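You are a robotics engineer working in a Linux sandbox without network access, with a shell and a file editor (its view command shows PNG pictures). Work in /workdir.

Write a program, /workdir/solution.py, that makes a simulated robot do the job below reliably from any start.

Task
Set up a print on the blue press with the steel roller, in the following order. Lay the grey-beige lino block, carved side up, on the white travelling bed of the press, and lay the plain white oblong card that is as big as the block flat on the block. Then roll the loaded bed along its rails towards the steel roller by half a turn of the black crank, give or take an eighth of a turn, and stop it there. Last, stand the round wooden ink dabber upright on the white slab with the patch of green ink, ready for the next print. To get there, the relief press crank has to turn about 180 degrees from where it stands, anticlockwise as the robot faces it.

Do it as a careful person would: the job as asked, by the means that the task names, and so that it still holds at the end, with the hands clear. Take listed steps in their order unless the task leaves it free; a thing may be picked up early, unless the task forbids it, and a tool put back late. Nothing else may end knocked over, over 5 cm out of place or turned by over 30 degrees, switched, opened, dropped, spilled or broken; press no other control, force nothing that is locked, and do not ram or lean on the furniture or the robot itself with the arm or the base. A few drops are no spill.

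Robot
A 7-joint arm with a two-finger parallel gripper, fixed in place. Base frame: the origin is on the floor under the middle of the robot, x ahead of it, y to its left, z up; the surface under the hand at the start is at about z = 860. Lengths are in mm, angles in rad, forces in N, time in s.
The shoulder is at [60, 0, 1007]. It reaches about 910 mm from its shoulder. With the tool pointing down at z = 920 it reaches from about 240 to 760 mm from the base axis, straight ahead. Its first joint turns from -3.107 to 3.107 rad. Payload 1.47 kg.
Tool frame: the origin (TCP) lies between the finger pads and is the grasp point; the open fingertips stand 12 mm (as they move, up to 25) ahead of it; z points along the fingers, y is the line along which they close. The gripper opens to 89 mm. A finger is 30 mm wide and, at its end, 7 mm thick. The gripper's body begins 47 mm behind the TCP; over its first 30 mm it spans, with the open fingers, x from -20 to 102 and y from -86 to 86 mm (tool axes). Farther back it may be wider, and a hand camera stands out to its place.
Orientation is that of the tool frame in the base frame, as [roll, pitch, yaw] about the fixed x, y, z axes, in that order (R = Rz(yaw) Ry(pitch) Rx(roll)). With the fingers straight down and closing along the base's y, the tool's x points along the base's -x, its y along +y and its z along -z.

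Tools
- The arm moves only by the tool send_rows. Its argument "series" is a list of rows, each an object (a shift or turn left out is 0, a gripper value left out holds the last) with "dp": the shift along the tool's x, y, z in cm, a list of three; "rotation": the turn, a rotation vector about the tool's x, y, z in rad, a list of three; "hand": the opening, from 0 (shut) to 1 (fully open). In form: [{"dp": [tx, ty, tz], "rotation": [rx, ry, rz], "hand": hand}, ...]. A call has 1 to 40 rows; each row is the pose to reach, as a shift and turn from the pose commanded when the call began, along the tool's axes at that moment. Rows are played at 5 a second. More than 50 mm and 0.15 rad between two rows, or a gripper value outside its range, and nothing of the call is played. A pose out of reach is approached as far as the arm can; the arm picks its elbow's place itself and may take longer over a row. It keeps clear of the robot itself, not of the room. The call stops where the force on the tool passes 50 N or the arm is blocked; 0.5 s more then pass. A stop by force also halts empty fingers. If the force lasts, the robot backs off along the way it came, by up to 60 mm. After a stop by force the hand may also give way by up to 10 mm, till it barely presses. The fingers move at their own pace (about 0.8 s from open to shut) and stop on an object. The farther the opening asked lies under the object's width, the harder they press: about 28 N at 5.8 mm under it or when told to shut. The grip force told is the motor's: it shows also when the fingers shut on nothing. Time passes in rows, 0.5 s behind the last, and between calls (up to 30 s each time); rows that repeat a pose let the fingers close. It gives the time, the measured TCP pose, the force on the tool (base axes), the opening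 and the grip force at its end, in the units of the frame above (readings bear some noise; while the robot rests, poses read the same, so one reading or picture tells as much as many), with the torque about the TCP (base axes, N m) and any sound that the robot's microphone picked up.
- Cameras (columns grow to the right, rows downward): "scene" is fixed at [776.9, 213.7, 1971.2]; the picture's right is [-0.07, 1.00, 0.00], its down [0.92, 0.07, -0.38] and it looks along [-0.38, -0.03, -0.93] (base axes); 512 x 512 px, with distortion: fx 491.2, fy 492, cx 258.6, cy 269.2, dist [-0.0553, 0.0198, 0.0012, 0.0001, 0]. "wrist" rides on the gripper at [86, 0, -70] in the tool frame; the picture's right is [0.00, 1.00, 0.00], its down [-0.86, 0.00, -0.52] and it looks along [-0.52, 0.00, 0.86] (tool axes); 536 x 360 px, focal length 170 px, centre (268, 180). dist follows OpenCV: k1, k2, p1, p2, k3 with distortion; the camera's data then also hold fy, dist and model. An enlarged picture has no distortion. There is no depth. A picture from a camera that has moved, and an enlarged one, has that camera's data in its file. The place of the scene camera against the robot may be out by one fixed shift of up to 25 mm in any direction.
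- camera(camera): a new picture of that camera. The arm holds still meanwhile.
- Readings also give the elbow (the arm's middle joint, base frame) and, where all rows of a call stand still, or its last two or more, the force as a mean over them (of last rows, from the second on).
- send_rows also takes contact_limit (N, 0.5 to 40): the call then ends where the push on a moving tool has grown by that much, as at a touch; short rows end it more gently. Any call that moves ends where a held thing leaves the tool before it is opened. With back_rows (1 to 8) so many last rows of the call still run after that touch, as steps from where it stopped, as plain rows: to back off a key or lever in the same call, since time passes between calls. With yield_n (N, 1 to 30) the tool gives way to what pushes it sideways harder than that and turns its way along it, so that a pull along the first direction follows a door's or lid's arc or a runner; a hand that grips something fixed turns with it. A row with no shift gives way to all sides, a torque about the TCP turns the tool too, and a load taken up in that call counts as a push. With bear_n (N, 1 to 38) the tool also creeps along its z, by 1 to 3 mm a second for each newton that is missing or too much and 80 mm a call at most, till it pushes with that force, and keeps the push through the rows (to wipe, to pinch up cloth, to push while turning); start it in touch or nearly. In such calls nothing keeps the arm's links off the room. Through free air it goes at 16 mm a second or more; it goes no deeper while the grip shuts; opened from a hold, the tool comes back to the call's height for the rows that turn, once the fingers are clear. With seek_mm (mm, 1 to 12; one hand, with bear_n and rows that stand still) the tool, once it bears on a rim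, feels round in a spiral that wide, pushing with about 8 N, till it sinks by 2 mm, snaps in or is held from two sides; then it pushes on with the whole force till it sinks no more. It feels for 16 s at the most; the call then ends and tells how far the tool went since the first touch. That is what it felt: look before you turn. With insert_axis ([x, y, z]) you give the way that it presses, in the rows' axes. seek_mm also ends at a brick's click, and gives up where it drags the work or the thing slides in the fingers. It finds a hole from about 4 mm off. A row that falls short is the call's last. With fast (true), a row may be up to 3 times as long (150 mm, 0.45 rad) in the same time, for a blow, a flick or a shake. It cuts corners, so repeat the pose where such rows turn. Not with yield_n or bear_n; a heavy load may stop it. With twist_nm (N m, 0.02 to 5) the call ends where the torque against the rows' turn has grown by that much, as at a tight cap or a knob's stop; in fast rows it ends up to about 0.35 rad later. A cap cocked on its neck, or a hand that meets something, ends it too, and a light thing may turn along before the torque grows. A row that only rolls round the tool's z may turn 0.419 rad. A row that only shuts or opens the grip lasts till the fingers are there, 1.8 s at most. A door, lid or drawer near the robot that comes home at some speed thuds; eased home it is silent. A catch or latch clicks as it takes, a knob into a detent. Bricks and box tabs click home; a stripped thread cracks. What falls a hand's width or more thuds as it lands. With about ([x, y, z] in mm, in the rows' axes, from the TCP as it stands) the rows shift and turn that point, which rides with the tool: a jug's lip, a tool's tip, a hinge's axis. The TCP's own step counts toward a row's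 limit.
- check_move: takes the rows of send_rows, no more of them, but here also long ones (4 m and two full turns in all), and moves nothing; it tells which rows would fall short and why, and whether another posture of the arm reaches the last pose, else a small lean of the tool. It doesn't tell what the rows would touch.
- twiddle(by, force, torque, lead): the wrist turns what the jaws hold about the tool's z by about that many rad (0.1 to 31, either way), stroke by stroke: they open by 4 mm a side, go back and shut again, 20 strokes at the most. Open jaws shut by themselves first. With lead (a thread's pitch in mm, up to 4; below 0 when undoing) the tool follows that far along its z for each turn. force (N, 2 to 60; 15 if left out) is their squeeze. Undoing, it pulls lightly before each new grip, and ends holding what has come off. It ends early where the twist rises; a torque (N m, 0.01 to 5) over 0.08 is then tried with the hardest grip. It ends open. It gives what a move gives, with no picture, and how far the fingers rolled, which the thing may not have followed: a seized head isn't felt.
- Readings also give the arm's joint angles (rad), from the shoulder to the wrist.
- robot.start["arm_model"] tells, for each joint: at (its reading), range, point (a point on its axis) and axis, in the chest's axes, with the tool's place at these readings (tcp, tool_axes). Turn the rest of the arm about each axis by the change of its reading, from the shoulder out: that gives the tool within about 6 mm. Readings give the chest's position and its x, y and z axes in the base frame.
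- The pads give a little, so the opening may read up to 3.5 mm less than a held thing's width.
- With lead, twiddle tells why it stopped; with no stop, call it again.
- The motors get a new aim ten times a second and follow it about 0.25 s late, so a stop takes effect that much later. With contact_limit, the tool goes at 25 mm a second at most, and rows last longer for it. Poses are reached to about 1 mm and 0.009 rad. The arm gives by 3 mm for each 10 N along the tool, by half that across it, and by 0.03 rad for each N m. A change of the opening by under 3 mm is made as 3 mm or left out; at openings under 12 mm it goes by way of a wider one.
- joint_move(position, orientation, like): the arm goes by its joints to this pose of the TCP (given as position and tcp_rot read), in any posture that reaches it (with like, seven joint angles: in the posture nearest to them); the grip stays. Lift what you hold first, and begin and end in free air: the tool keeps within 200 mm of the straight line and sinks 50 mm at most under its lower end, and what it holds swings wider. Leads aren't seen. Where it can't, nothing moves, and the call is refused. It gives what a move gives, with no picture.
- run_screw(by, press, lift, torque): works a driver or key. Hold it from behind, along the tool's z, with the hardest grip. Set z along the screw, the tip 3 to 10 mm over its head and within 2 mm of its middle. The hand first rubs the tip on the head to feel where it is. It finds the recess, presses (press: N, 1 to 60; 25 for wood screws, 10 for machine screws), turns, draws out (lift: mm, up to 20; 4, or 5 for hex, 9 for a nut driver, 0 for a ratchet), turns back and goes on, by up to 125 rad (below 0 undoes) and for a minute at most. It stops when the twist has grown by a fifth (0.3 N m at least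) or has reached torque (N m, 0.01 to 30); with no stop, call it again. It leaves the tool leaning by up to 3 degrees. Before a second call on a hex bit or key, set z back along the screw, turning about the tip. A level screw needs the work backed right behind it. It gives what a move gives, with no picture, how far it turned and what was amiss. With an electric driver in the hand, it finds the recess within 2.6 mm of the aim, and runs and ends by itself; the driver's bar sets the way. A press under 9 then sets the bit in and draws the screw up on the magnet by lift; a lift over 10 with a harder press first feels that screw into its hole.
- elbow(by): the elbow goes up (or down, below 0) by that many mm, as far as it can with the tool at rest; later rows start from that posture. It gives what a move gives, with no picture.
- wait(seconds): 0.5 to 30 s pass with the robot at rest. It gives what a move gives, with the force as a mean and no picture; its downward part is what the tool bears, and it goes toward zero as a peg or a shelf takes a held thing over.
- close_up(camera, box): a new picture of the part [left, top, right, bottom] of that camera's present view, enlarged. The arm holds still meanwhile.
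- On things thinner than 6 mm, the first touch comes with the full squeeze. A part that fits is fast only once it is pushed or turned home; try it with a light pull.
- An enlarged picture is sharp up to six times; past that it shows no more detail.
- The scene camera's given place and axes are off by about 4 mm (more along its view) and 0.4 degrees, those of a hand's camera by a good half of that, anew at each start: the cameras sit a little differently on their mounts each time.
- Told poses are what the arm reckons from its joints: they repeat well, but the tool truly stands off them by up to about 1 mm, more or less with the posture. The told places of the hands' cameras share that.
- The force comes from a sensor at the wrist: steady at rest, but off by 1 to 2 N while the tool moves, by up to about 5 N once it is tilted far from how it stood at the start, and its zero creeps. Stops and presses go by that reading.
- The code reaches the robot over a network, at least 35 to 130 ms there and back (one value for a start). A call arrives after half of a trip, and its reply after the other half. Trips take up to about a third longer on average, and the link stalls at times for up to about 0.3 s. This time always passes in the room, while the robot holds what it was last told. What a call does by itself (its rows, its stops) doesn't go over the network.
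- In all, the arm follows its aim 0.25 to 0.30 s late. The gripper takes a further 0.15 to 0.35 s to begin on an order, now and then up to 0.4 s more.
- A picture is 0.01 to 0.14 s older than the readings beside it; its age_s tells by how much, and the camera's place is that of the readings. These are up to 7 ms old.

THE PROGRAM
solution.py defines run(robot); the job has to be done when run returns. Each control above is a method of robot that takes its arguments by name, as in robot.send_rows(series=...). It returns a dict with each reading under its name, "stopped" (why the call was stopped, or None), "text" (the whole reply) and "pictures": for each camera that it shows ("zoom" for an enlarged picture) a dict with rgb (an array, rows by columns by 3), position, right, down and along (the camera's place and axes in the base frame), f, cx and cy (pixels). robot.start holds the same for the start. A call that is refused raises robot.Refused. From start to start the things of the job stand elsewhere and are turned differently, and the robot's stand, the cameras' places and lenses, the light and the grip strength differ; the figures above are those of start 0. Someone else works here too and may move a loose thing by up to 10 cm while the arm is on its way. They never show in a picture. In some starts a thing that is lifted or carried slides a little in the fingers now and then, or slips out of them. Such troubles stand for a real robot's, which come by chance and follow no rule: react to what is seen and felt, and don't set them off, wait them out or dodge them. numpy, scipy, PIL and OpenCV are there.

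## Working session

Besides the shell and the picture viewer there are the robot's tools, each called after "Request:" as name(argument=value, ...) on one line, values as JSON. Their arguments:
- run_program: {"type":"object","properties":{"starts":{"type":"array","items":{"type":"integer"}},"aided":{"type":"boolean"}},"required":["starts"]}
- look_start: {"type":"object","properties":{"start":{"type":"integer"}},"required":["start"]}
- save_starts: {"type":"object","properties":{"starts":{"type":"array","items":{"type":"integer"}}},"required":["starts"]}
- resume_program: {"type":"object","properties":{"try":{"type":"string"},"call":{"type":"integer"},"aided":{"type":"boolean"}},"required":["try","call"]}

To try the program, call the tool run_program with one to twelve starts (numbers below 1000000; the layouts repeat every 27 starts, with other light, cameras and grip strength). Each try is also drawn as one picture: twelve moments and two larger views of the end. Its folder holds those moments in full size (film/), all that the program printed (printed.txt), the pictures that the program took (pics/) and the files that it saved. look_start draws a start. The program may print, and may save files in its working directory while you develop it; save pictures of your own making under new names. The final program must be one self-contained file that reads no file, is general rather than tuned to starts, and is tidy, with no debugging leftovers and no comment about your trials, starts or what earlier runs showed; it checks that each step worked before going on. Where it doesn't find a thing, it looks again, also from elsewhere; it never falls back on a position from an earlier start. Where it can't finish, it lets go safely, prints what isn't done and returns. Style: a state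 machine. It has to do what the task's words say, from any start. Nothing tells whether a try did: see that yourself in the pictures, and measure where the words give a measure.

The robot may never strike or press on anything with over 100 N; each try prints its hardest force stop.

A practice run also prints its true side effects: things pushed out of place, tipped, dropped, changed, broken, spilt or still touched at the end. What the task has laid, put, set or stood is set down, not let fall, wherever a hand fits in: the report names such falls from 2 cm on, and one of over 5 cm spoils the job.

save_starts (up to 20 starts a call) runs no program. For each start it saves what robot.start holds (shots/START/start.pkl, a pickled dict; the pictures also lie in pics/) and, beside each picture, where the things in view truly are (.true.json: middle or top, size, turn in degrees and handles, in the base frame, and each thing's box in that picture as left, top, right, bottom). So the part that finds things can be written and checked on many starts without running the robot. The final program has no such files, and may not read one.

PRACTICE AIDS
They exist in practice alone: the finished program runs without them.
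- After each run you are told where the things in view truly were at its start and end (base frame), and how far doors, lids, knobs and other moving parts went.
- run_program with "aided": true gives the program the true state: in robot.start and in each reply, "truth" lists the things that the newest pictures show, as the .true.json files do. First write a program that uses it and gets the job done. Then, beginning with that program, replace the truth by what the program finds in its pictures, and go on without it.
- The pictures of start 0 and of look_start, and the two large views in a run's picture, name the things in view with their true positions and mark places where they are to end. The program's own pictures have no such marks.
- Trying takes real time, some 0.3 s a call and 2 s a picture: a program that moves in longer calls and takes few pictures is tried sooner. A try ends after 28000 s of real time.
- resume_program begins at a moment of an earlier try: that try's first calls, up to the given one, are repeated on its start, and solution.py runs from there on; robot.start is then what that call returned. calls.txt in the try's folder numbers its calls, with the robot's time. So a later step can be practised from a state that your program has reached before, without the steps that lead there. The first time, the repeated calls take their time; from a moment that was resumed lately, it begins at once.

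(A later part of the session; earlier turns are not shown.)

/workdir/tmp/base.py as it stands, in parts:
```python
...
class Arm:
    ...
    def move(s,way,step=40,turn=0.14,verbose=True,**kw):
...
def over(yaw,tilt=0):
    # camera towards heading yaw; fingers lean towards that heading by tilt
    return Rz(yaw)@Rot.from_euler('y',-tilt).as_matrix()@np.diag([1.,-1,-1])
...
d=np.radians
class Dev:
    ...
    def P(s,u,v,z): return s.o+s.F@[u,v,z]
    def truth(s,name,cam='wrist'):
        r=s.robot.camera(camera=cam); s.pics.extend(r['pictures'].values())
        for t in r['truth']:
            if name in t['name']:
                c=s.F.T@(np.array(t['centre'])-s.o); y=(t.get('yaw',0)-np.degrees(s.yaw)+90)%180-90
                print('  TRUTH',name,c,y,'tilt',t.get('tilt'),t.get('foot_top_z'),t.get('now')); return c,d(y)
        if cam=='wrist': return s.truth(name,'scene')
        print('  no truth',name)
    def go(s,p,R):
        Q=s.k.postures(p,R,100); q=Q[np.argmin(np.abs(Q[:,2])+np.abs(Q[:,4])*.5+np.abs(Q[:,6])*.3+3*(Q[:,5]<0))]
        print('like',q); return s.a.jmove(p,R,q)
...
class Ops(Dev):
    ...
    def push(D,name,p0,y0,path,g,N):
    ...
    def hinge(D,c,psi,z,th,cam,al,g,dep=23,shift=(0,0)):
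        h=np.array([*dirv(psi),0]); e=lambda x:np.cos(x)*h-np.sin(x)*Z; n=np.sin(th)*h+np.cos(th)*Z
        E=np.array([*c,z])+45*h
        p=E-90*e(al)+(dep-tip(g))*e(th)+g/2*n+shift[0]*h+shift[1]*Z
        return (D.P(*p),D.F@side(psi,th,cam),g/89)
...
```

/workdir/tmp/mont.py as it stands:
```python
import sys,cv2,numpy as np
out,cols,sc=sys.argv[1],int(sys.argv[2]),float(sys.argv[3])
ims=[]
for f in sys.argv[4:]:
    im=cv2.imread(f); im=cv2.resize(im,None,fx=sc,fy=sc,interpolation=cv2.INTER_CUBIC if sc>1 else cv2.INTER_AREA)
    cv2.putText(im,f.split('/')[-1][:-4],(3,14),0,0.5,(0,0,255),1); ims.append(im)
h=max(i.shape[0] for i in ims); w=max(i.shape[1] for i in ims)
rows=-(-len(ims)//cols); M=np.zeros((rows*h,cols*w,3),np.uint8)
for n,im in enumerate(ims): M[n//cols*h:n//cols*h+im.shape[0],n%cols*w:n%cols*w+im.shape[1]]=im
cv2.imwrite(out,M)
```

Request:
run_program(starts=[2], aided=true)

```text
start 2: the program ran to its end; ended at 117 s after 75 calls; force stops 3, the hardest at 52 N; side effects: none; picture: runs/012_start2/film.png
truly, at the start (base frame, mm): lino block middle [638.0, 38.0, 863.0], turned 39.0 degrees; relief press bed top top [684.0, 405.0, 946.0], turned -45.0 degrees; printing card middle [502.0, 177.0, 860.0], turned -44.0 degrees; relief press crank middle [793.0, 284.0, 984.0], turned to 0.0 degrees (shut 0.0, open 667.0); ink dabber middle [432.0, 285.0, 907.0], turned 158.0 degrees; ink slab middle [817.0, -177.0, 864.0], turned 12.0 degrees
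truly, at the end (base frame, mm): lino block middle [638.0, 38.0, 863.0], turned 39.0 degrees; relief press bed top top [684.0, 405.0, 946.0], turned -45.0 degrees; printing card middle [502.0, 177.0, 860.0], turned -45.0 degrees; relief press crank middle [793.0, 284.0, 984.0], turned to 0.0 degrees (shut 0.0, open 667.0); ink dabber middle [432.0, 285.0, 907.0], turned 158.0 degrees; ink slab middle [817.0, -177.0, 864.0], turned 12.0 degrees; lino drawer middle [622.0, 273.0, 711.0], slid to 0.0 (shut 0.0, open 416.0); relief press bed middle [684.0, 405.0, 940.0], slid to 0.0 (shut 0.0, open 326.0)
truly, parts that move: relief press crank turns from 0 (shut) to 667 (open) degrees: 0 at the start, 0 to 0 on the way, 0 at the end; relief press bed slides from 0 (shut) to 326 (open) mm: 0 at the start, 0 to 0 on the way, 0 at the end; lino drawer slides from 0 (shut) to 416 (open) mm: 0 at the start, 0 to 0 on the way, 0 at the end; card drawer slides from 0 (shut) to 416 (open) mm: 0 at the start, 0 to 0 on the way, 0 at the end
4 gap 41.583460353350304
like [ 0.19 -0.6  -0.32  2.77  0.98  0.59  3.05]
jmove [450.   35.7 979.8] [ 0.14 -0.16  0.42] [ 0.18 -0.59 -0.32  2.76  0.98  0.6   3.05] None
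move t 68.9 p [484.1  69.5 913.5] err [0.62 0.02 1.41] rerr [ 0.32 -0.48 -0.3 ] f [0.8 0.4 3.1] gap 0.7 23.6 q [ 0.43 -0.29 -0.41  2.68  1.49  0.46  2.62] None []
   IN HAND [ 0.9   0.42 40.63] depth 28.86943565873794 tilt 40 yaw 0.0 gap 0.7 23.6
   IN HAND [ 0.36 -0.   40.37] depth 29.12772872416231 tilt 45 yaw 0.0 gap 0.7 23.8
move t 73.4 p [484.4 158.7 920. ] err [ 0.17 -0.38  5.14] rerr [-0.07 -0.09 -0.3 ] f [ 0.1 -0.1  0.8] gap 0.7 23.4 q [-0.08 -0.25  0.41  2.61  1.57  0.39  2.88] stopped in row 6: the force on the tool changed by as much as was asked; the commanded pose now lies on the row's line, as far along as the tool got []
touch at [ 0.17 -0.38 -0.86]
   IN HAND [-0.01  0.64 40.25] depth 29.25033296790218 tilt 45 yaw 0.0 gap 0.7 23.4
  TRUTH card [-130.81 -292.04  871.  ] 0.0 tilt 14 [860.0, 883.0] None
wanted [-130 -300]
  TRUTH card [-130.81 -292.04  860.  ] 0.0 tilt 0 [860.0, 861.0] None
like [ 0.41  0.23  0.02  1.73 -0.    1.19 -0.35]
jmove [549.7 225.3 976.8] [ 0.2  -0.2  -0.34] [ 0.41  0.23  0.03  1.73 -0.01  1.19 -0.35] None
touch 859.5601232994813
force [ 0.9 -0.1  3.4] [0.4 0.  3.8] [0.11, 0.06, 0.0] 859.3601232994813
  TRUTH card [-132.23 -364.16  860.  ] 0.0 tilt 0 [860.0, 861.0] None
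PICK card 50.0 34 gap 56.07686041680726
like [ 0.19 -0.76 -0.11  2.86  0.67  0.58 -2.75]
jmove [408.6  86.3 978.8] [-0.07 -0.37  0.2 ] [ 0.22 -0.77 -0.14  2.87  0.64  0.56 -2.72] None
move t 105.7 p [445.  122.8 927.1] err [1.47 1.27 5.16] rerr [ 0.95 -0.62  0.22] f [1.6 2.1 5.2] gap 1.7 24.1 q [ 0.84 -0.55 -0.61  2.85  0.54  0.15 -2.67] None []
   IN HAND [-0.59  0.92 46.84] depth 22.661687664678176 tilt 50 yaw 0.0 gap 0.7 23.6
   IN HAND [-0.21  0.66 46.72] depth 22.780052294949293 tilt 45 yaw 0.0 gap 0.7 23.3
move t 110.0 p [481.  156.6 925.2] err [-0.13  0.63  5.95] rerr [0.09 0.4  0.22] f [-0.4 -0.4  1. ] gap 0.7 24.2 q [ 1.31 -0.49 -0.98  2.76  0.56 -0.04 -2.68] stopped in row 6: the force on the tool changed by as much as was asked; the commanded pose now lies on the row's line, as far along as the tool got []
touch at [-0.13  0.63 -0.05]
   IN HAND [-0.05  0.91 47.67] depth 21.82634612208185 tilt 45 yaw 0.0 gap 0.7 24.2
  TRUTH card [-130.81 -290.62  868.  ] -1.0 tilt 10 [860.0, 876.0] None
wanted [-130 -300]
  TRUTH card [-130.11 -289.91  860.  ] 0.0 tilt 0 [860.0, 861.0] None
```

```bash
cd /workdir; R=$(ls -d runs/* | tail -1); cat $R/printed.txt | sed 's/ rerr \[[^]]*\]//; s/stopped in row \(.\{40\}\).*/STOP \1/' | grep -v like| cut -c1-200
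```

```text
jmove [ 529.9   92.2 1100.3] [-0.4   0.19  0.3 ] [ 0.39  0.01 -0.19  1.65 -0.    1.48  2.55] None
  TRUTH card [-130.11 -289.91  860.  ] 1.0 tilt 0 [860.0, 861.0] None
jmove [552.  226.8 977.2] [0.5  0.3  0.06] [ 0.36  0.24  0.08  1.72 -0.02  1.19 -0.34] None
touch 860.1601232994813
force [-0.9 -0.2  2.8] [0.8 1.1 3. ] [-0.09, -0.07, 0.06] 860.3601232994813
  TRUTH card [ -65.76 -335.88  860.  ] 6.0 tilt 0 [860.0, 861.0] None
PICK card 29.999999999999996 34 gap 31.176914536239785
jmove [471.4  44.6 978.8] [-0.08 -0.66 -0.05] [-0.53 -0.41  0.24  2.67  1.43  1.04  2.6 ] None
move t 31.9 p [472.3  52.9 872.2] err [-27.34 -27.13 -28.45] f [-10.1  -6.    6.8] gap 6.5 0.0 q [-0.45 -0.13  0.28  2.69  1.65  0.81  2.36] STOP 2: the force on the tool passed its limi
   IN HAND [  0.56 -51.23  53.28] depth 16.219958565220928 tilt 0 yaw 3.0 gap 0.0 22.4
   IN HAND [-64.11 -65.42  44.29] depth 25.21115465153656 tilt 0 yaw 3.0 gap 0.0 22.7
move t 37.7 p [479.5 156.  923.6] err [ 1.6   3.25 -0.21] f [ 0.7 -0.5  0.1] gap 0.0 22.4 q [-0.26 -0.31  0.56  2.63  1.6   0.48  2.85] None []
touch at [ 1.6   3.25 -6.21]
   IN HAND [-64.71 -55.27  34.06] depth 35.43554625001142 tilt 0 yaw 3.0 gap 0.0 22.4
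  TRUTH card [ -66.47 -333.75  860.  ] 3.0 tilt 0 [860.0, 861.0] None
wanted [-130 -300]
  TRUTH card [ -66.47 -333.75  860.  ] 3.0 tilt 0 [860.0, 861.0] None
jmove [565.4 150.5 976.8] [-0.1   0.   -0.34] [ 0.17  0.18  0.13  1.79 -0.03  1.17 -0.48] None
touch 859.4601232994813
force [-1.7 -0.6  3.7] [0.4 0.5 2.8] [0.0, -0.03, 0.01] 859.5601232994813
  TRUTH card [ -67.18 -362.75  860.  ] 0.0 tilt 0 [860.0, 861.0] None
PICK card 40.0 34 gap 41.583460353350304
jmove [450.   35.7 979.8] [ 0.14 -0.16  0.42] [ 0.18 -0.59 -0.32  2.76  0.98  0.6   3.05] None
move t 68.9 p [484.1  69.5 913.5] err [0.62 0.02 1.41] f [0.8 0.4 3.1] gap 0.7 23.6 q [ 0.43 -0.29 -0.41  2.68  1.49  0.46  2.62] None []
   IN HAND [ 0.9   0.42 40.63] depth 28.86943565873794 tilt 40 yaw 0.0 gap 0.7 23.6
   IN HAND [ 0.36 -0.   40.37] depth 29.12772872416231 tilt 45 yaw 0.0 gap 0.7 23.8
move t 73.4 p [484.4 158.7 920. ] err [ 0.17 -0.38  5.14] f [ 0.1 -0.1  0.8] gap 0.7 23.4 q [-0.08 -0.25  0.41  2.61  1.57  0.39  2.88] STOP 6: the force on the tool changed by as m
touch at [ 0.17 -0.38 -0.86]
   IN HAND [-0.01  0.64 40.25] depth 29.25033296790218 tilt 45 yaw 0.0 gap 0.7 23.4
  TRUTH card [-130.81 -292.04  871.  ] 0.0 tilt 14 [860.0, 883.0] None
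wanted [-130 -300]
  TRUTH card [-130.81 -292.04  860.  ] 0.0 tilt 0 [860.0, 861.0] None
jmove [549.7 225.3 976.8] [ 0.2  -0.2  -0.34] [ 0.41  0.23  0.03  1.73 -0.01  1.19 -0.35] None
touch 859.5601232994813
force [ 0.9 -0.1  3.4] [0.4 0.  3.8] [0.11, 0.06, 0.0] 859.3601232994813
  TRUTH card [-132.23 -364.16  860.  ] 0.0 tilt 0 [860.0, 861.0] None
PICK card 50.0 34 gap 56.07686041680726
jmove [408.6  86.3 978.8] [-0.07 -0.37  0.2 ] [ 0.22 -0.77 -0.14  2.87  0.64  0.56 -2.72] None
move t 105.7 p [445.  122.8 927.1] err [1.47 1.27 5.16] f [1.6 2.1 5.2] gap 1.7 24.1 q [ 0.84 -0.55 -0.61  2.85  0.54  0.15 -2.67] None []
   IN HAND [-0.59  0.92 46.84] depth 22.661687664678176 tilt 50 yaw 0.0 gap 0.7 23.6
   IN HAND [-0.21  0.66 46.72] depth 22.780052294949293 tilt 45 yaw 0.0 gap 0.7 23.3
move t 110.0 p [481.  156.6 925.2] err [-0.13  0.63  5.95] f [-0.4 -0.4  1. ] gap 0.7 24.2 q [ 1.31 -0.49 -0.98  2.76  0.56 -0.04 -2.68] STOP 6: the force on the tool changed by as m
touch at [-0.13  0.63 -0.05]
   IN HAND [-0.05  0.91 47.67] depth 21.82634612208185 tilt 45 yaw 0.0 gap 0.7 24.2
  TRUTH card [-130.81 -290.62  868.  ] -1.0 tilt 10 [860.0, 876.0] None
wanted [-130 -300]
  TRUTH card [-130.11 -289.91  860.  ] 0.0 tilt 0 [860.0, 861.0] None
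```

```bash
cd /workdir; cat >> tmp/base.py <<'E'
class Ops2(Ops):
    def inhand(D,name):
        a=D.a
        for cam in ('wrist','scene'):
            for t in D.robot.camera(camera=cam)['truth']:
                if name in t['name']:
                    x=a.R.T@(np.array(t['centre'])-a.p); print('   IN HAND',x,'depth',45-(x[2]-24.5),'tilt',t['tilt'],'yaw',t['yaw']-np.degrees(D.yaw),'gap',a.rep['finger_gap'],a.rep['finger_force']); return x
    def pick(D,name,c,psi,t,th,cam,dep):
        a=D.a
        g=(t+5+dep*np.sin(th)+4)/np.cos(th); print('PICK',name,np.degrees(th),dep,'gap',g)
        H=lambda al,g=g,**k:D.hinge(c,psi,860,th,cam,al,g,dep=dep,**k)
        p,R,_=H(0,shift=(-40,110)); 
        D.go(p,R)
        a.move([H(0,shift=(-40,100)),H(0,shift=(-40,-4))],step=30,verbose=False)
        a.move([H(0,shift=(0,-4)),H(0)],step=10,verbose=False)
        p,R,_=H(th,t,shift=(2,4))
        g2=t+14
        a.move([H(x*(th-(g2-t)/2/90),g+(g2-g)*max(0,x-.15)/.85) for x in np.linspace(0,1,10)]+[(p,R,None)]*2,step=10,verbose=False)
        a.move([(p,R,0)]); a.move([(p+[0,0,30],R,0)],verbose=False); return D.inhand(name)
    def lay(D,name,c,psi,z,zfloor,t,th,cam,dep):
        a=D.a; g=36
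        H=lambda al,g=g,**k:D.hinge(c,psi,z,th,cam,al,g,dep=dep,**k)
        p,R,_=H(th,t)
        a.move([(D.P(-165,-330,960),R),(D.P(-165,-300,p[2]+30),R),(p+[0,0,30],R),(p+[0,0,8],R)],step=25); D.inhand(name)
        a.move([(p+[0,0,-6],R)],step=2,contact_limit=1.5,verbose=False); print('touch at',a.p-p); D.inhand(name)
        a.move([(p+[0,0,0],R,g/89)],verbose=False); D.truth(name)
        a0=th-(g-t)/2/90; a1=np.arcsin((zfloor+2+7*np.cos(th)+dep*np.sin(th)-z)/90)
        a.move([H(x) for x in np.linspace(a0,a1,7)],step=10); D.truth(name)
        a.move([H(a1,shift=(-30,0))],step=5)
        a.move([H(a1,shift=(-34,80))],step=30,verbose=False); print('wanted',c); return D.truth(name)
E
cat tmp/base.py > solution.py; cat >> solution.py <<'E'
def run(robot):
    D=Ops2(robot); a=D.a; P=D.P; F=D.F
    def view():
        a.move([(P(-165,-120,1100),a.cR)],verbose=False); D.go(P(-165,-70,1080),F@over(d(90),d(40)))
        robot.camera(camera='wrist'); robot.close_up(camera='wrist',box=[178,120,358,240]); a.move([(P(-165,-300,1100),a.cR)],verbose=False)
    D.go(P(20,-330,1100),F@over(d(-90)))
    a.move([(P(20,-290,930),F@over(d(-90)))],verbose=False)
    c,y=D.truth('block'); p=c[:2]+[0,60]
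    c,y=D.push('block',p+[0,10],d(-90),[(np.array([p[0],-366+60]),d(-90))],75,0)
    x=D.pick('block',c[:2],d(90)+y,6,d(40),1,33)
    cb,yb=D.lay('block',np.array([-165,-5]),d(90),946,946,6,d(42),1,45-(x[2]-24.5))
    view()
    D.go(P(-130,-290,950),F@over(d(90)))
    c,y=D.truth('card'); p=c[:2]+[0,60]
    c,y=D.push('card',p+[0,10],d(90),[(np.array([p[0],-365+60]),d(90))],75,3)
    x=D.pick('card',c[:2],d(90)+y,1,d(40),1,33)
    c,y=D.lay('card',cb[:2]+[0,-10],d(90)+yb,952,946,1,d(42),1,45-(x[2]-24.5)); D.truth('block')
    view()
E
```

```text
(no output)
```

Request:
run_program(starts=[1], aided=true)

```text
start 1: the program ran to its end; ended at 110 s after 68 calls; force stops 6, the hardest at 70 N; side effects: print paper was dropped, not set down; picture: runs/013_start1/film.png
truly, at the start (base frame, mm): lino block middle [624.0, 25.0, 863.0], turned 135.0 degrees; relief press bed top top [684.0, 334.0, 946.0], turned -45.0 degrees; printing card middle [502.0, 106.0, 860.0], turned -44.0 degrees; relief press crank middle [793.0, 213.0, 984.0], turned to 0.0 degrees (shut 0.0, open 667.0); ink dabber middle [414.0, 303.0, 907.0], turned 174.0 degrees; ink slab middle [795.0, -68.0, 864.0], turned 9.0 degrees
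truly, at the end (base frame, mm): lino block middle [690.0, 77.0, 863.0], turned 134.0 degrees; relief press bed top top [694.0, 324.0, 946.0], turned -45.0 degrees; printing card middle [697.0, 94.0, 871.0], turned -39.0 degrees; relief press crank middle [792.0, 214.0, 984.0], turned to 29.3 degrees (shut 0.0, open 667.0); ink dabber middle [414.0, 303.0, 907.0], turned 174.0 degrees; ink slab middle [795.0, -68.0, 864.0], turned 9.0 degrees; relief press bed middle [694.0, 324.0, 940.0], slid to 14.3 (shut 0.0, open 326.0)
truly, parts that move: relief press crank turns from 0 (shut) to 667 (open) degrees: 0 at the start, 0 to 29.3 on the way, 29.3 at the end; relief press bed slides from 0 (shut) to 326 (open) mm: 0 at the start, 0 to 14.3 on the way, 14.3 at the end; lino drawer slides from 0 (shut) to 416 (open) mm: 0 at the start, 0 to 0 on the way, 0 at the end; card drawer slides from 0 (shut) to 416 (open) mm: 0 at the start, 0 to 0 on the way, 0 at the end; tenth drying rack leaf turns from 0 (shut) to 40 (open) degrees: -0 at the start, -0 to -0 on the way, -0 at the end; ninth drying rack leaf turns from 0 (shut) to 40 (open) degrees: -0 at the start, -0 to -0 on the way, -0 at the end
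37.38 -138.1    20.78] rerr [ 0.24 -0.37 -0.06] f [0.1 0.  0.3] gap 36.0 0.0 q [ 1.94  1.19 -2.24  2.67  1.67  1.55  3.06] None []
wanted [-165   -5]
  TRUTH block [  23.33 -177.48  863.  ] -1.0 tilt 0 [860.0, 866.0] None
like [ 0.42  0.12 -0.01  1.85  0.45  0.56 -0.68]
jmove [ 633.2  286.3 1080.2] [0.37 0.12 0.2 ] [ 0.46  0.12 -0.04  1.85  0.45  0.56 -0.68] None
like [ 0.21 -0.03  0.02  2.13  0.    1.05 -0.55]
jmove [502.6 105.9 950.2] [0.58 0.04 0.2 ] [ 0.23 -0.03  0.    2.12  0.    1.05 -0.55] None
  TRUTH card [-130.11 -289.91  860.  ] 1.0 tilt 0 [860.0, 861.0] None
like [ 0.29  0.15  0.02  1.83 -0.    1.16 -0.48]
jmove [551.5 155.5 976.4] [ 0.    0.   -0.74] [ 0.27  0.15  0.04  1.83 -0.    1.16 -0.48] None
touch 861.1601232994813
force [ 1.1 -0.4  2.9] [-0.1  0.2  3.7] [0.01, -0.04, 0.01] 860.7601232994813
  TRUTH card [-130.81 -368.4   860.  ] 0.0 tilt 0 [860.0, 861.0] None
PICK card 40.0 33 gap 40.74436072217303
like [-0.08 -0.78 -0.28  2.87  0.86  0.78  3.05]
jmove [399.8   5.3 979.2] [-0.28  0.22 -0.56] [-0.08 -0.78 -0.27  2.88  0.87  0.78  3.05] None
move t 66.0 p [435.9  40.  917.2] err [ 0.55 -0.35  0.47] rerr [-0.21 -0.04  0.1 ] f [0.1 0.1 0.7] gap 0.8 21.3 q [ 0.13 -0.48 -0.25  2.84  1.3   0.56  2.72] None []
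   IN HAND [ 1.32 -0.43 42.17] depth 27.33023260400099 tilt 40 yaw 0.0 gap 0.8 21.4
move t 68.7 p [455.9 108.9 984.7] err [-213.07   52.45  -33.96] rerr [ 0.03 -0.28  0.13] f [ 0.  -0.1  0.1] gap 0.8 21.7 q [-0.42 -0.64  0.48  2.72  1.38  0.78  3.05] None []
   IN HAND [ 0.56 -0.58 42.42] depth 27.075243789009157 tilt 42 yaw -1.0 gap 0.8 21.7
touch at [-0.27  1.05 -6.36]
   IN HAND [ 0.57 -0.57 41.43] depth 28.07328189639449 tilt 42 yaw -1.0 gap 0.8 21.5
  TRUTH card [  16.26 -160.51  871.  ] 6.0 tilt 175 [866.0, 876.0] None
move t 96.9 p [662.1  50.8 982.6] err [-0.25  0.75 -0.28] rerr [-0.12  0.29  0.07] f [-0.3  0.   0.1] gap 36.0 0.0 q [-2.1  -0.41  1.89  2.    1.44  0.96  2.96] None []
  TRUTH card [  16.26 -160.51  871.  ] 6.0 tilt 175 [866.0, 876.0] None
move t 98.9 p [640.5  29.5 982.8] err [-0.27  0.29 -0.08] rerr [-0.12  0.29  0.07] f [-0.1 -0.1  0.1] gap 36.0 0.0 q [-2.06 -0.31  1.83  2.08  1.38  0.93  2.92] None []
wanted [  23.33 -187.48]
  TRUTH card [  16.26 -160.51  871.  ] 6.0 tilt 175 [866.0, 876.0] None
  TRUTH block [  23.33 -177.48  863.  ] -1.0 tilt 0 [860.0, 866.0] None
like [ 0.42  0.12 -0.01  1.85  0.45  0.56 -0.68]
jmove [ 632.5  286.  1079.9] [-0.33 -0.18 -0.1 ] [ 0.31  0.12  0.12  1.85  0.43  0.55 -0.67] None
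```

```bash
cd /workdir; R=$(ls -d runs/* | tail -1); cat $R/printed.txt | sed 's/ rerr \[[^]]*\]//; s/stopped in row \(.\{40\}\).*/STOP \1/' | grep -v -e like -e jmove| cut -c1-200 | head -24; tail -3 $R/calls.txt; cd $R/pics;  python3 ../../../tmp/mont.py ../../../tmp/a.png 2 1.4 *zoom.png
```

```text
  TRUTH block [  17.68 -229.81  863.  ] -1.0 tilt 0 [860.0, 866.0] None
touch 932.7601232994813
force [-2.9 -2.5 -0.1] [-2.2 -1.3 -1.4] [0.11, -0.19, -0.02] 930.2601232994813
  TRUTH block [  24.75 -180.31  863.  ] -1.0 tilt 0 [860.0, 866.0] None
PICK block 40.0 33 gap 47.27139716883441
move t 20.4 p [679.1  63.3 918.3] err [-0.04 -1.17 -0.56] f [0.1 0.1 0.2] gap 0.0 20.9 q [-0.2   0.32  0.21  2.    1.33  0.53  2.82] None []
   IN HAND [  1.69 -54.08  68.  ] depth 1.49561942511707 tilt 0 yaw 179.0 gap 0.0 21.5
move t 26.4 p [ 460.   112.3 1007.6] err [-192.51 -193.55  -24.43] f [ 0.1 -0.2  0.1] gap 0.0 21.2 q [ 1.94  1.19 -2.24  2.67  1.66  1.56  3.06] None []
   IN HAND [-187.15  -16.56  199.39] depth -129.89018847516135 tilt 0 yaw 179.0 gap 0.0 21.2
touch at [-191.41 -192.25  -16.73]
   IN HAND [-187.29  -18.13  197.87] depth -128.37086501746433 tilt 0 yaw 179.0 gap 0.0 21.1
  TRUTH block [  23.33 -177.48  863.  ] -1.0 tilt 0 [860.0, 866.0] None
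move t 31.0 p [ 461.1  113.6 1007.3] err [-182.64 -183.48   24.42] f [0.2 0.  0.1] gap 36.0 0.1 q [ 1.94  1.19 -2.24  2.67  1.67  1.55  3.06] None []
  TRUTH block [  23.33 -177.48  863.  ] -1.0 tilt 0 [860.0, 866.0] None
move t 32.0 p [ 461.1  113.6 1007.3] err [-137.38 -138.1    20.78] f [0.1 0.  0.3] gap 36.0 0.0 q [ 1.94  1.19 -2.24  2.67  1.67  1.55  3.06] None []
wanted [-165   -5]
  TRUTH block [  23.33 -177.48  863.  ] -1.0 tilt 0 [860.0, 866.0] None
  TRUTH card [-130.11 -289.91  860.  ] 1.0 tilt 0 [860.0, 861.0] None
touch 861.1601232994813
force [ 1.1 -0.4  2.9] [-0.1  0.2  3.7] [0.01, -0.04, 0.01] 860.7601232994813
  TRUTH card [-130.81 -368.4   860.  ] 0.0 tilt 0 [860.0, 861.0] None
PICK card 40.0 33 gap 40.74436072217303
move t 66.0 p [435.9  40.  917.2] err [ 0.55 -0.35  0.47] f [0.1 0.1 0.7] gap 0.8 21.3 q [ 0.13 -0.48 -0.25  2.84  1.3   0.56  2.72] None []
   IN HAND [ 1.32 -0.43 42.17] depth 27.33023260400099 tilt 40 yaw 0.0 gap 0.8 21.4
66 107.5 s camera
67 107.7 s close_up
68 110.4 s send_rows
```

View /workdir/tmp/a.png

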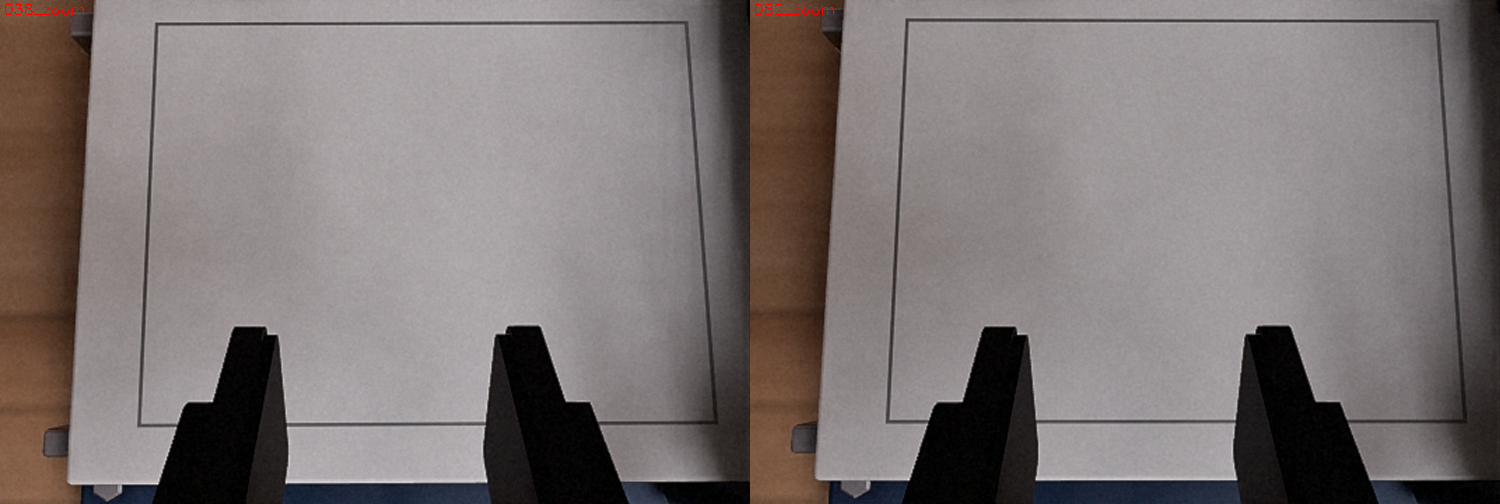

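```bash
cd /workdir; cat tmp/base.py > tmp/t.py; cat >> tmp/t.py <<'E'
import json
def on(c,x,y,z):
    r=c['right']*(x-c['cx'])/c['f']+c['down']*(y-c['cy'])/c['f']+c['along']; return c['position']+r*(z-c['position'][2])/r[2]
for i,b,p in [(0,(208,198),(270,153)),(13,(211,182),(293,131)),(10,(146,217),(183,153)),(16,(92,298),(124,214))]:
    c=pickle.load(open(f'shots/{i}/start.pkl','rb'))['pictures']['scene']
    print(on(c,*b,745),on(c,*p,745)-on(c,*b,745)+[60,0,0])
def proj(c,X):
    x=X-c['position']; z=x@c['along']; return c['cx']+c['f']*(x@c['right'])/z, c['cy']+c['f']*(x@c['down'])/z
for i in range(0,27):
    s=pickle.load(open(f'shots/{i}/start.pkl','rb')); c=s['pictures']['scene']; im=c['rgb'].astype(float)
    T={t['name']:t for t in json.load(open(f'shots/{i}/pics/000_scene.true.json'))['things']}
    def col(name,fr):
        if name not in T or 'box' not in T[name]: return '   -   '
        l,t,r,b=T[name]['box']; x,y=int(l+(r-l)*fr[0]),int(t+(b-t)*fr[1]); v=np.median(im[max(0,y-5):y+6,max(0,x-5):x+6].reshape(-1,3),0)+1
        return f"{name[-5:]} L{v.mean():3.0f} rg{np.log(v[0]/v[1]):5.2f} gb{np.log(v[1]/v[2]):5.2f}"
    if i%2==0: print(i,col('printing card',(.5,.5)),'|',col('lino block',(.5,.25)),'|',col('ink dabber',(1.5,1.5)),'|',col('ink slab',(.5,.5)))
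E
python3 tmp/t.py
```

```text
[ 67.56  15.81 745.  ] [-107.09  167.25    0.  ]
[ 63.81  -0.5  745.  ] [-112.5   167.28    0.  ]
[ 70.52  21.14 745.  ] [-105.61  162.53   -0.  ]
[ 75.19  27.09 745.  ] [-105.55  155.49    0.  ]
0  card L228 rg 0.02 gb 0.00 | block L145 rg 0.12 gb 0.16 | abber L188 rg 0.03 gb 0.01 |  slab L160 rg-0.06 gb 0.02
2  card L256 rg 0.00 gb 0.00 | block L191 rg 0.11 gb 0.13 | abber L183 rg 0.23 gb 0.24 |  slab L 47 rg-0.48 gb 0.33
4  card L212 rg 0.02 gb 0.01 | block L124 rg 0.14 gb 0.16 | abber L123 rg 0.30 gb 0.31 |  slab L 27 rg-0.57 gb 0.43
6  card L207 rg 0.06 gb 0.01 | block L141 rg 0.18 gb 0.20 | abber L 95 rg 0.27 gb 0.25 |  slab L 29 rg-0.44 gb 0.49
8  card L181 rg 0.04 gb 0.02 | block L117 rg 0.16 gb 0.22 | abber L102 rg 0.34 gb 0.34 |  slab L 55 rg-0.20 gb 0.14
10  card L231 rg 0.01 gb 0.01 | block L147 rg 0.11 gb 0.18 | abber L149 rg 0.24 gb 0.30 |  slab L 33 rg-0.59 gb 0.44
12  card L204 rg 0.03 gb 0.00 | block L128 rg 0.17 gb 0.21 | abber L134 rg 0.28 gb 0.32 |  slab L 29 rg-0.55 gb 0.51
14  card L227 rg-0.02 gb-0.02 | block L131 rg 0.11 gb 0.14 | abber L143 rg 0.22 gb 0.24 |  slab L 46 rg-0.39 gb 0.22
16  card L214 rg 0.04 gb 0.05 | block L131 rg 0.13 gb 0.22 | abber L112 rg 0.25 gb 0.28 |  slab L 27 rg-0.64 gb 0.55
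18  card L217 rg 0.01 gb 0.06 | block L121 rg 0.14 gb 0.26 | abber L 85 rg 0.23 gb 0.33 |  slab L 24 rg-0.66 gb 0.45
20  card L254 rg 0.00 gb 0.01 | block L157 rg 0.12 gb 0.21 | abber L 98 rg 0.04 gb 0.25 |  slab L113 rg-0.13 gb 0.13
22  card L199 rg-0.01 gb-0.01 | block L144 rg 0.07 gb 0.12 | abber L128 rg 0.21 gb 0.25 |  slab L 33 rg-0.57 gb 0.35
24  card L214 rg 0.02 gb-0.00 | block L148 rg 0.11 gb 0.14 | abber L 81 rg 0.28 gb 0.16 |  slab L 34 rg-0.51 gb 0.41
26  card L213 rg 0.03 gb-0.02 | block L131 rg 0.15 gb 0.16 | abber L132 rg 0.27 gb 0.25 |  slab L 34 rg-0.51 gb 0.37
```

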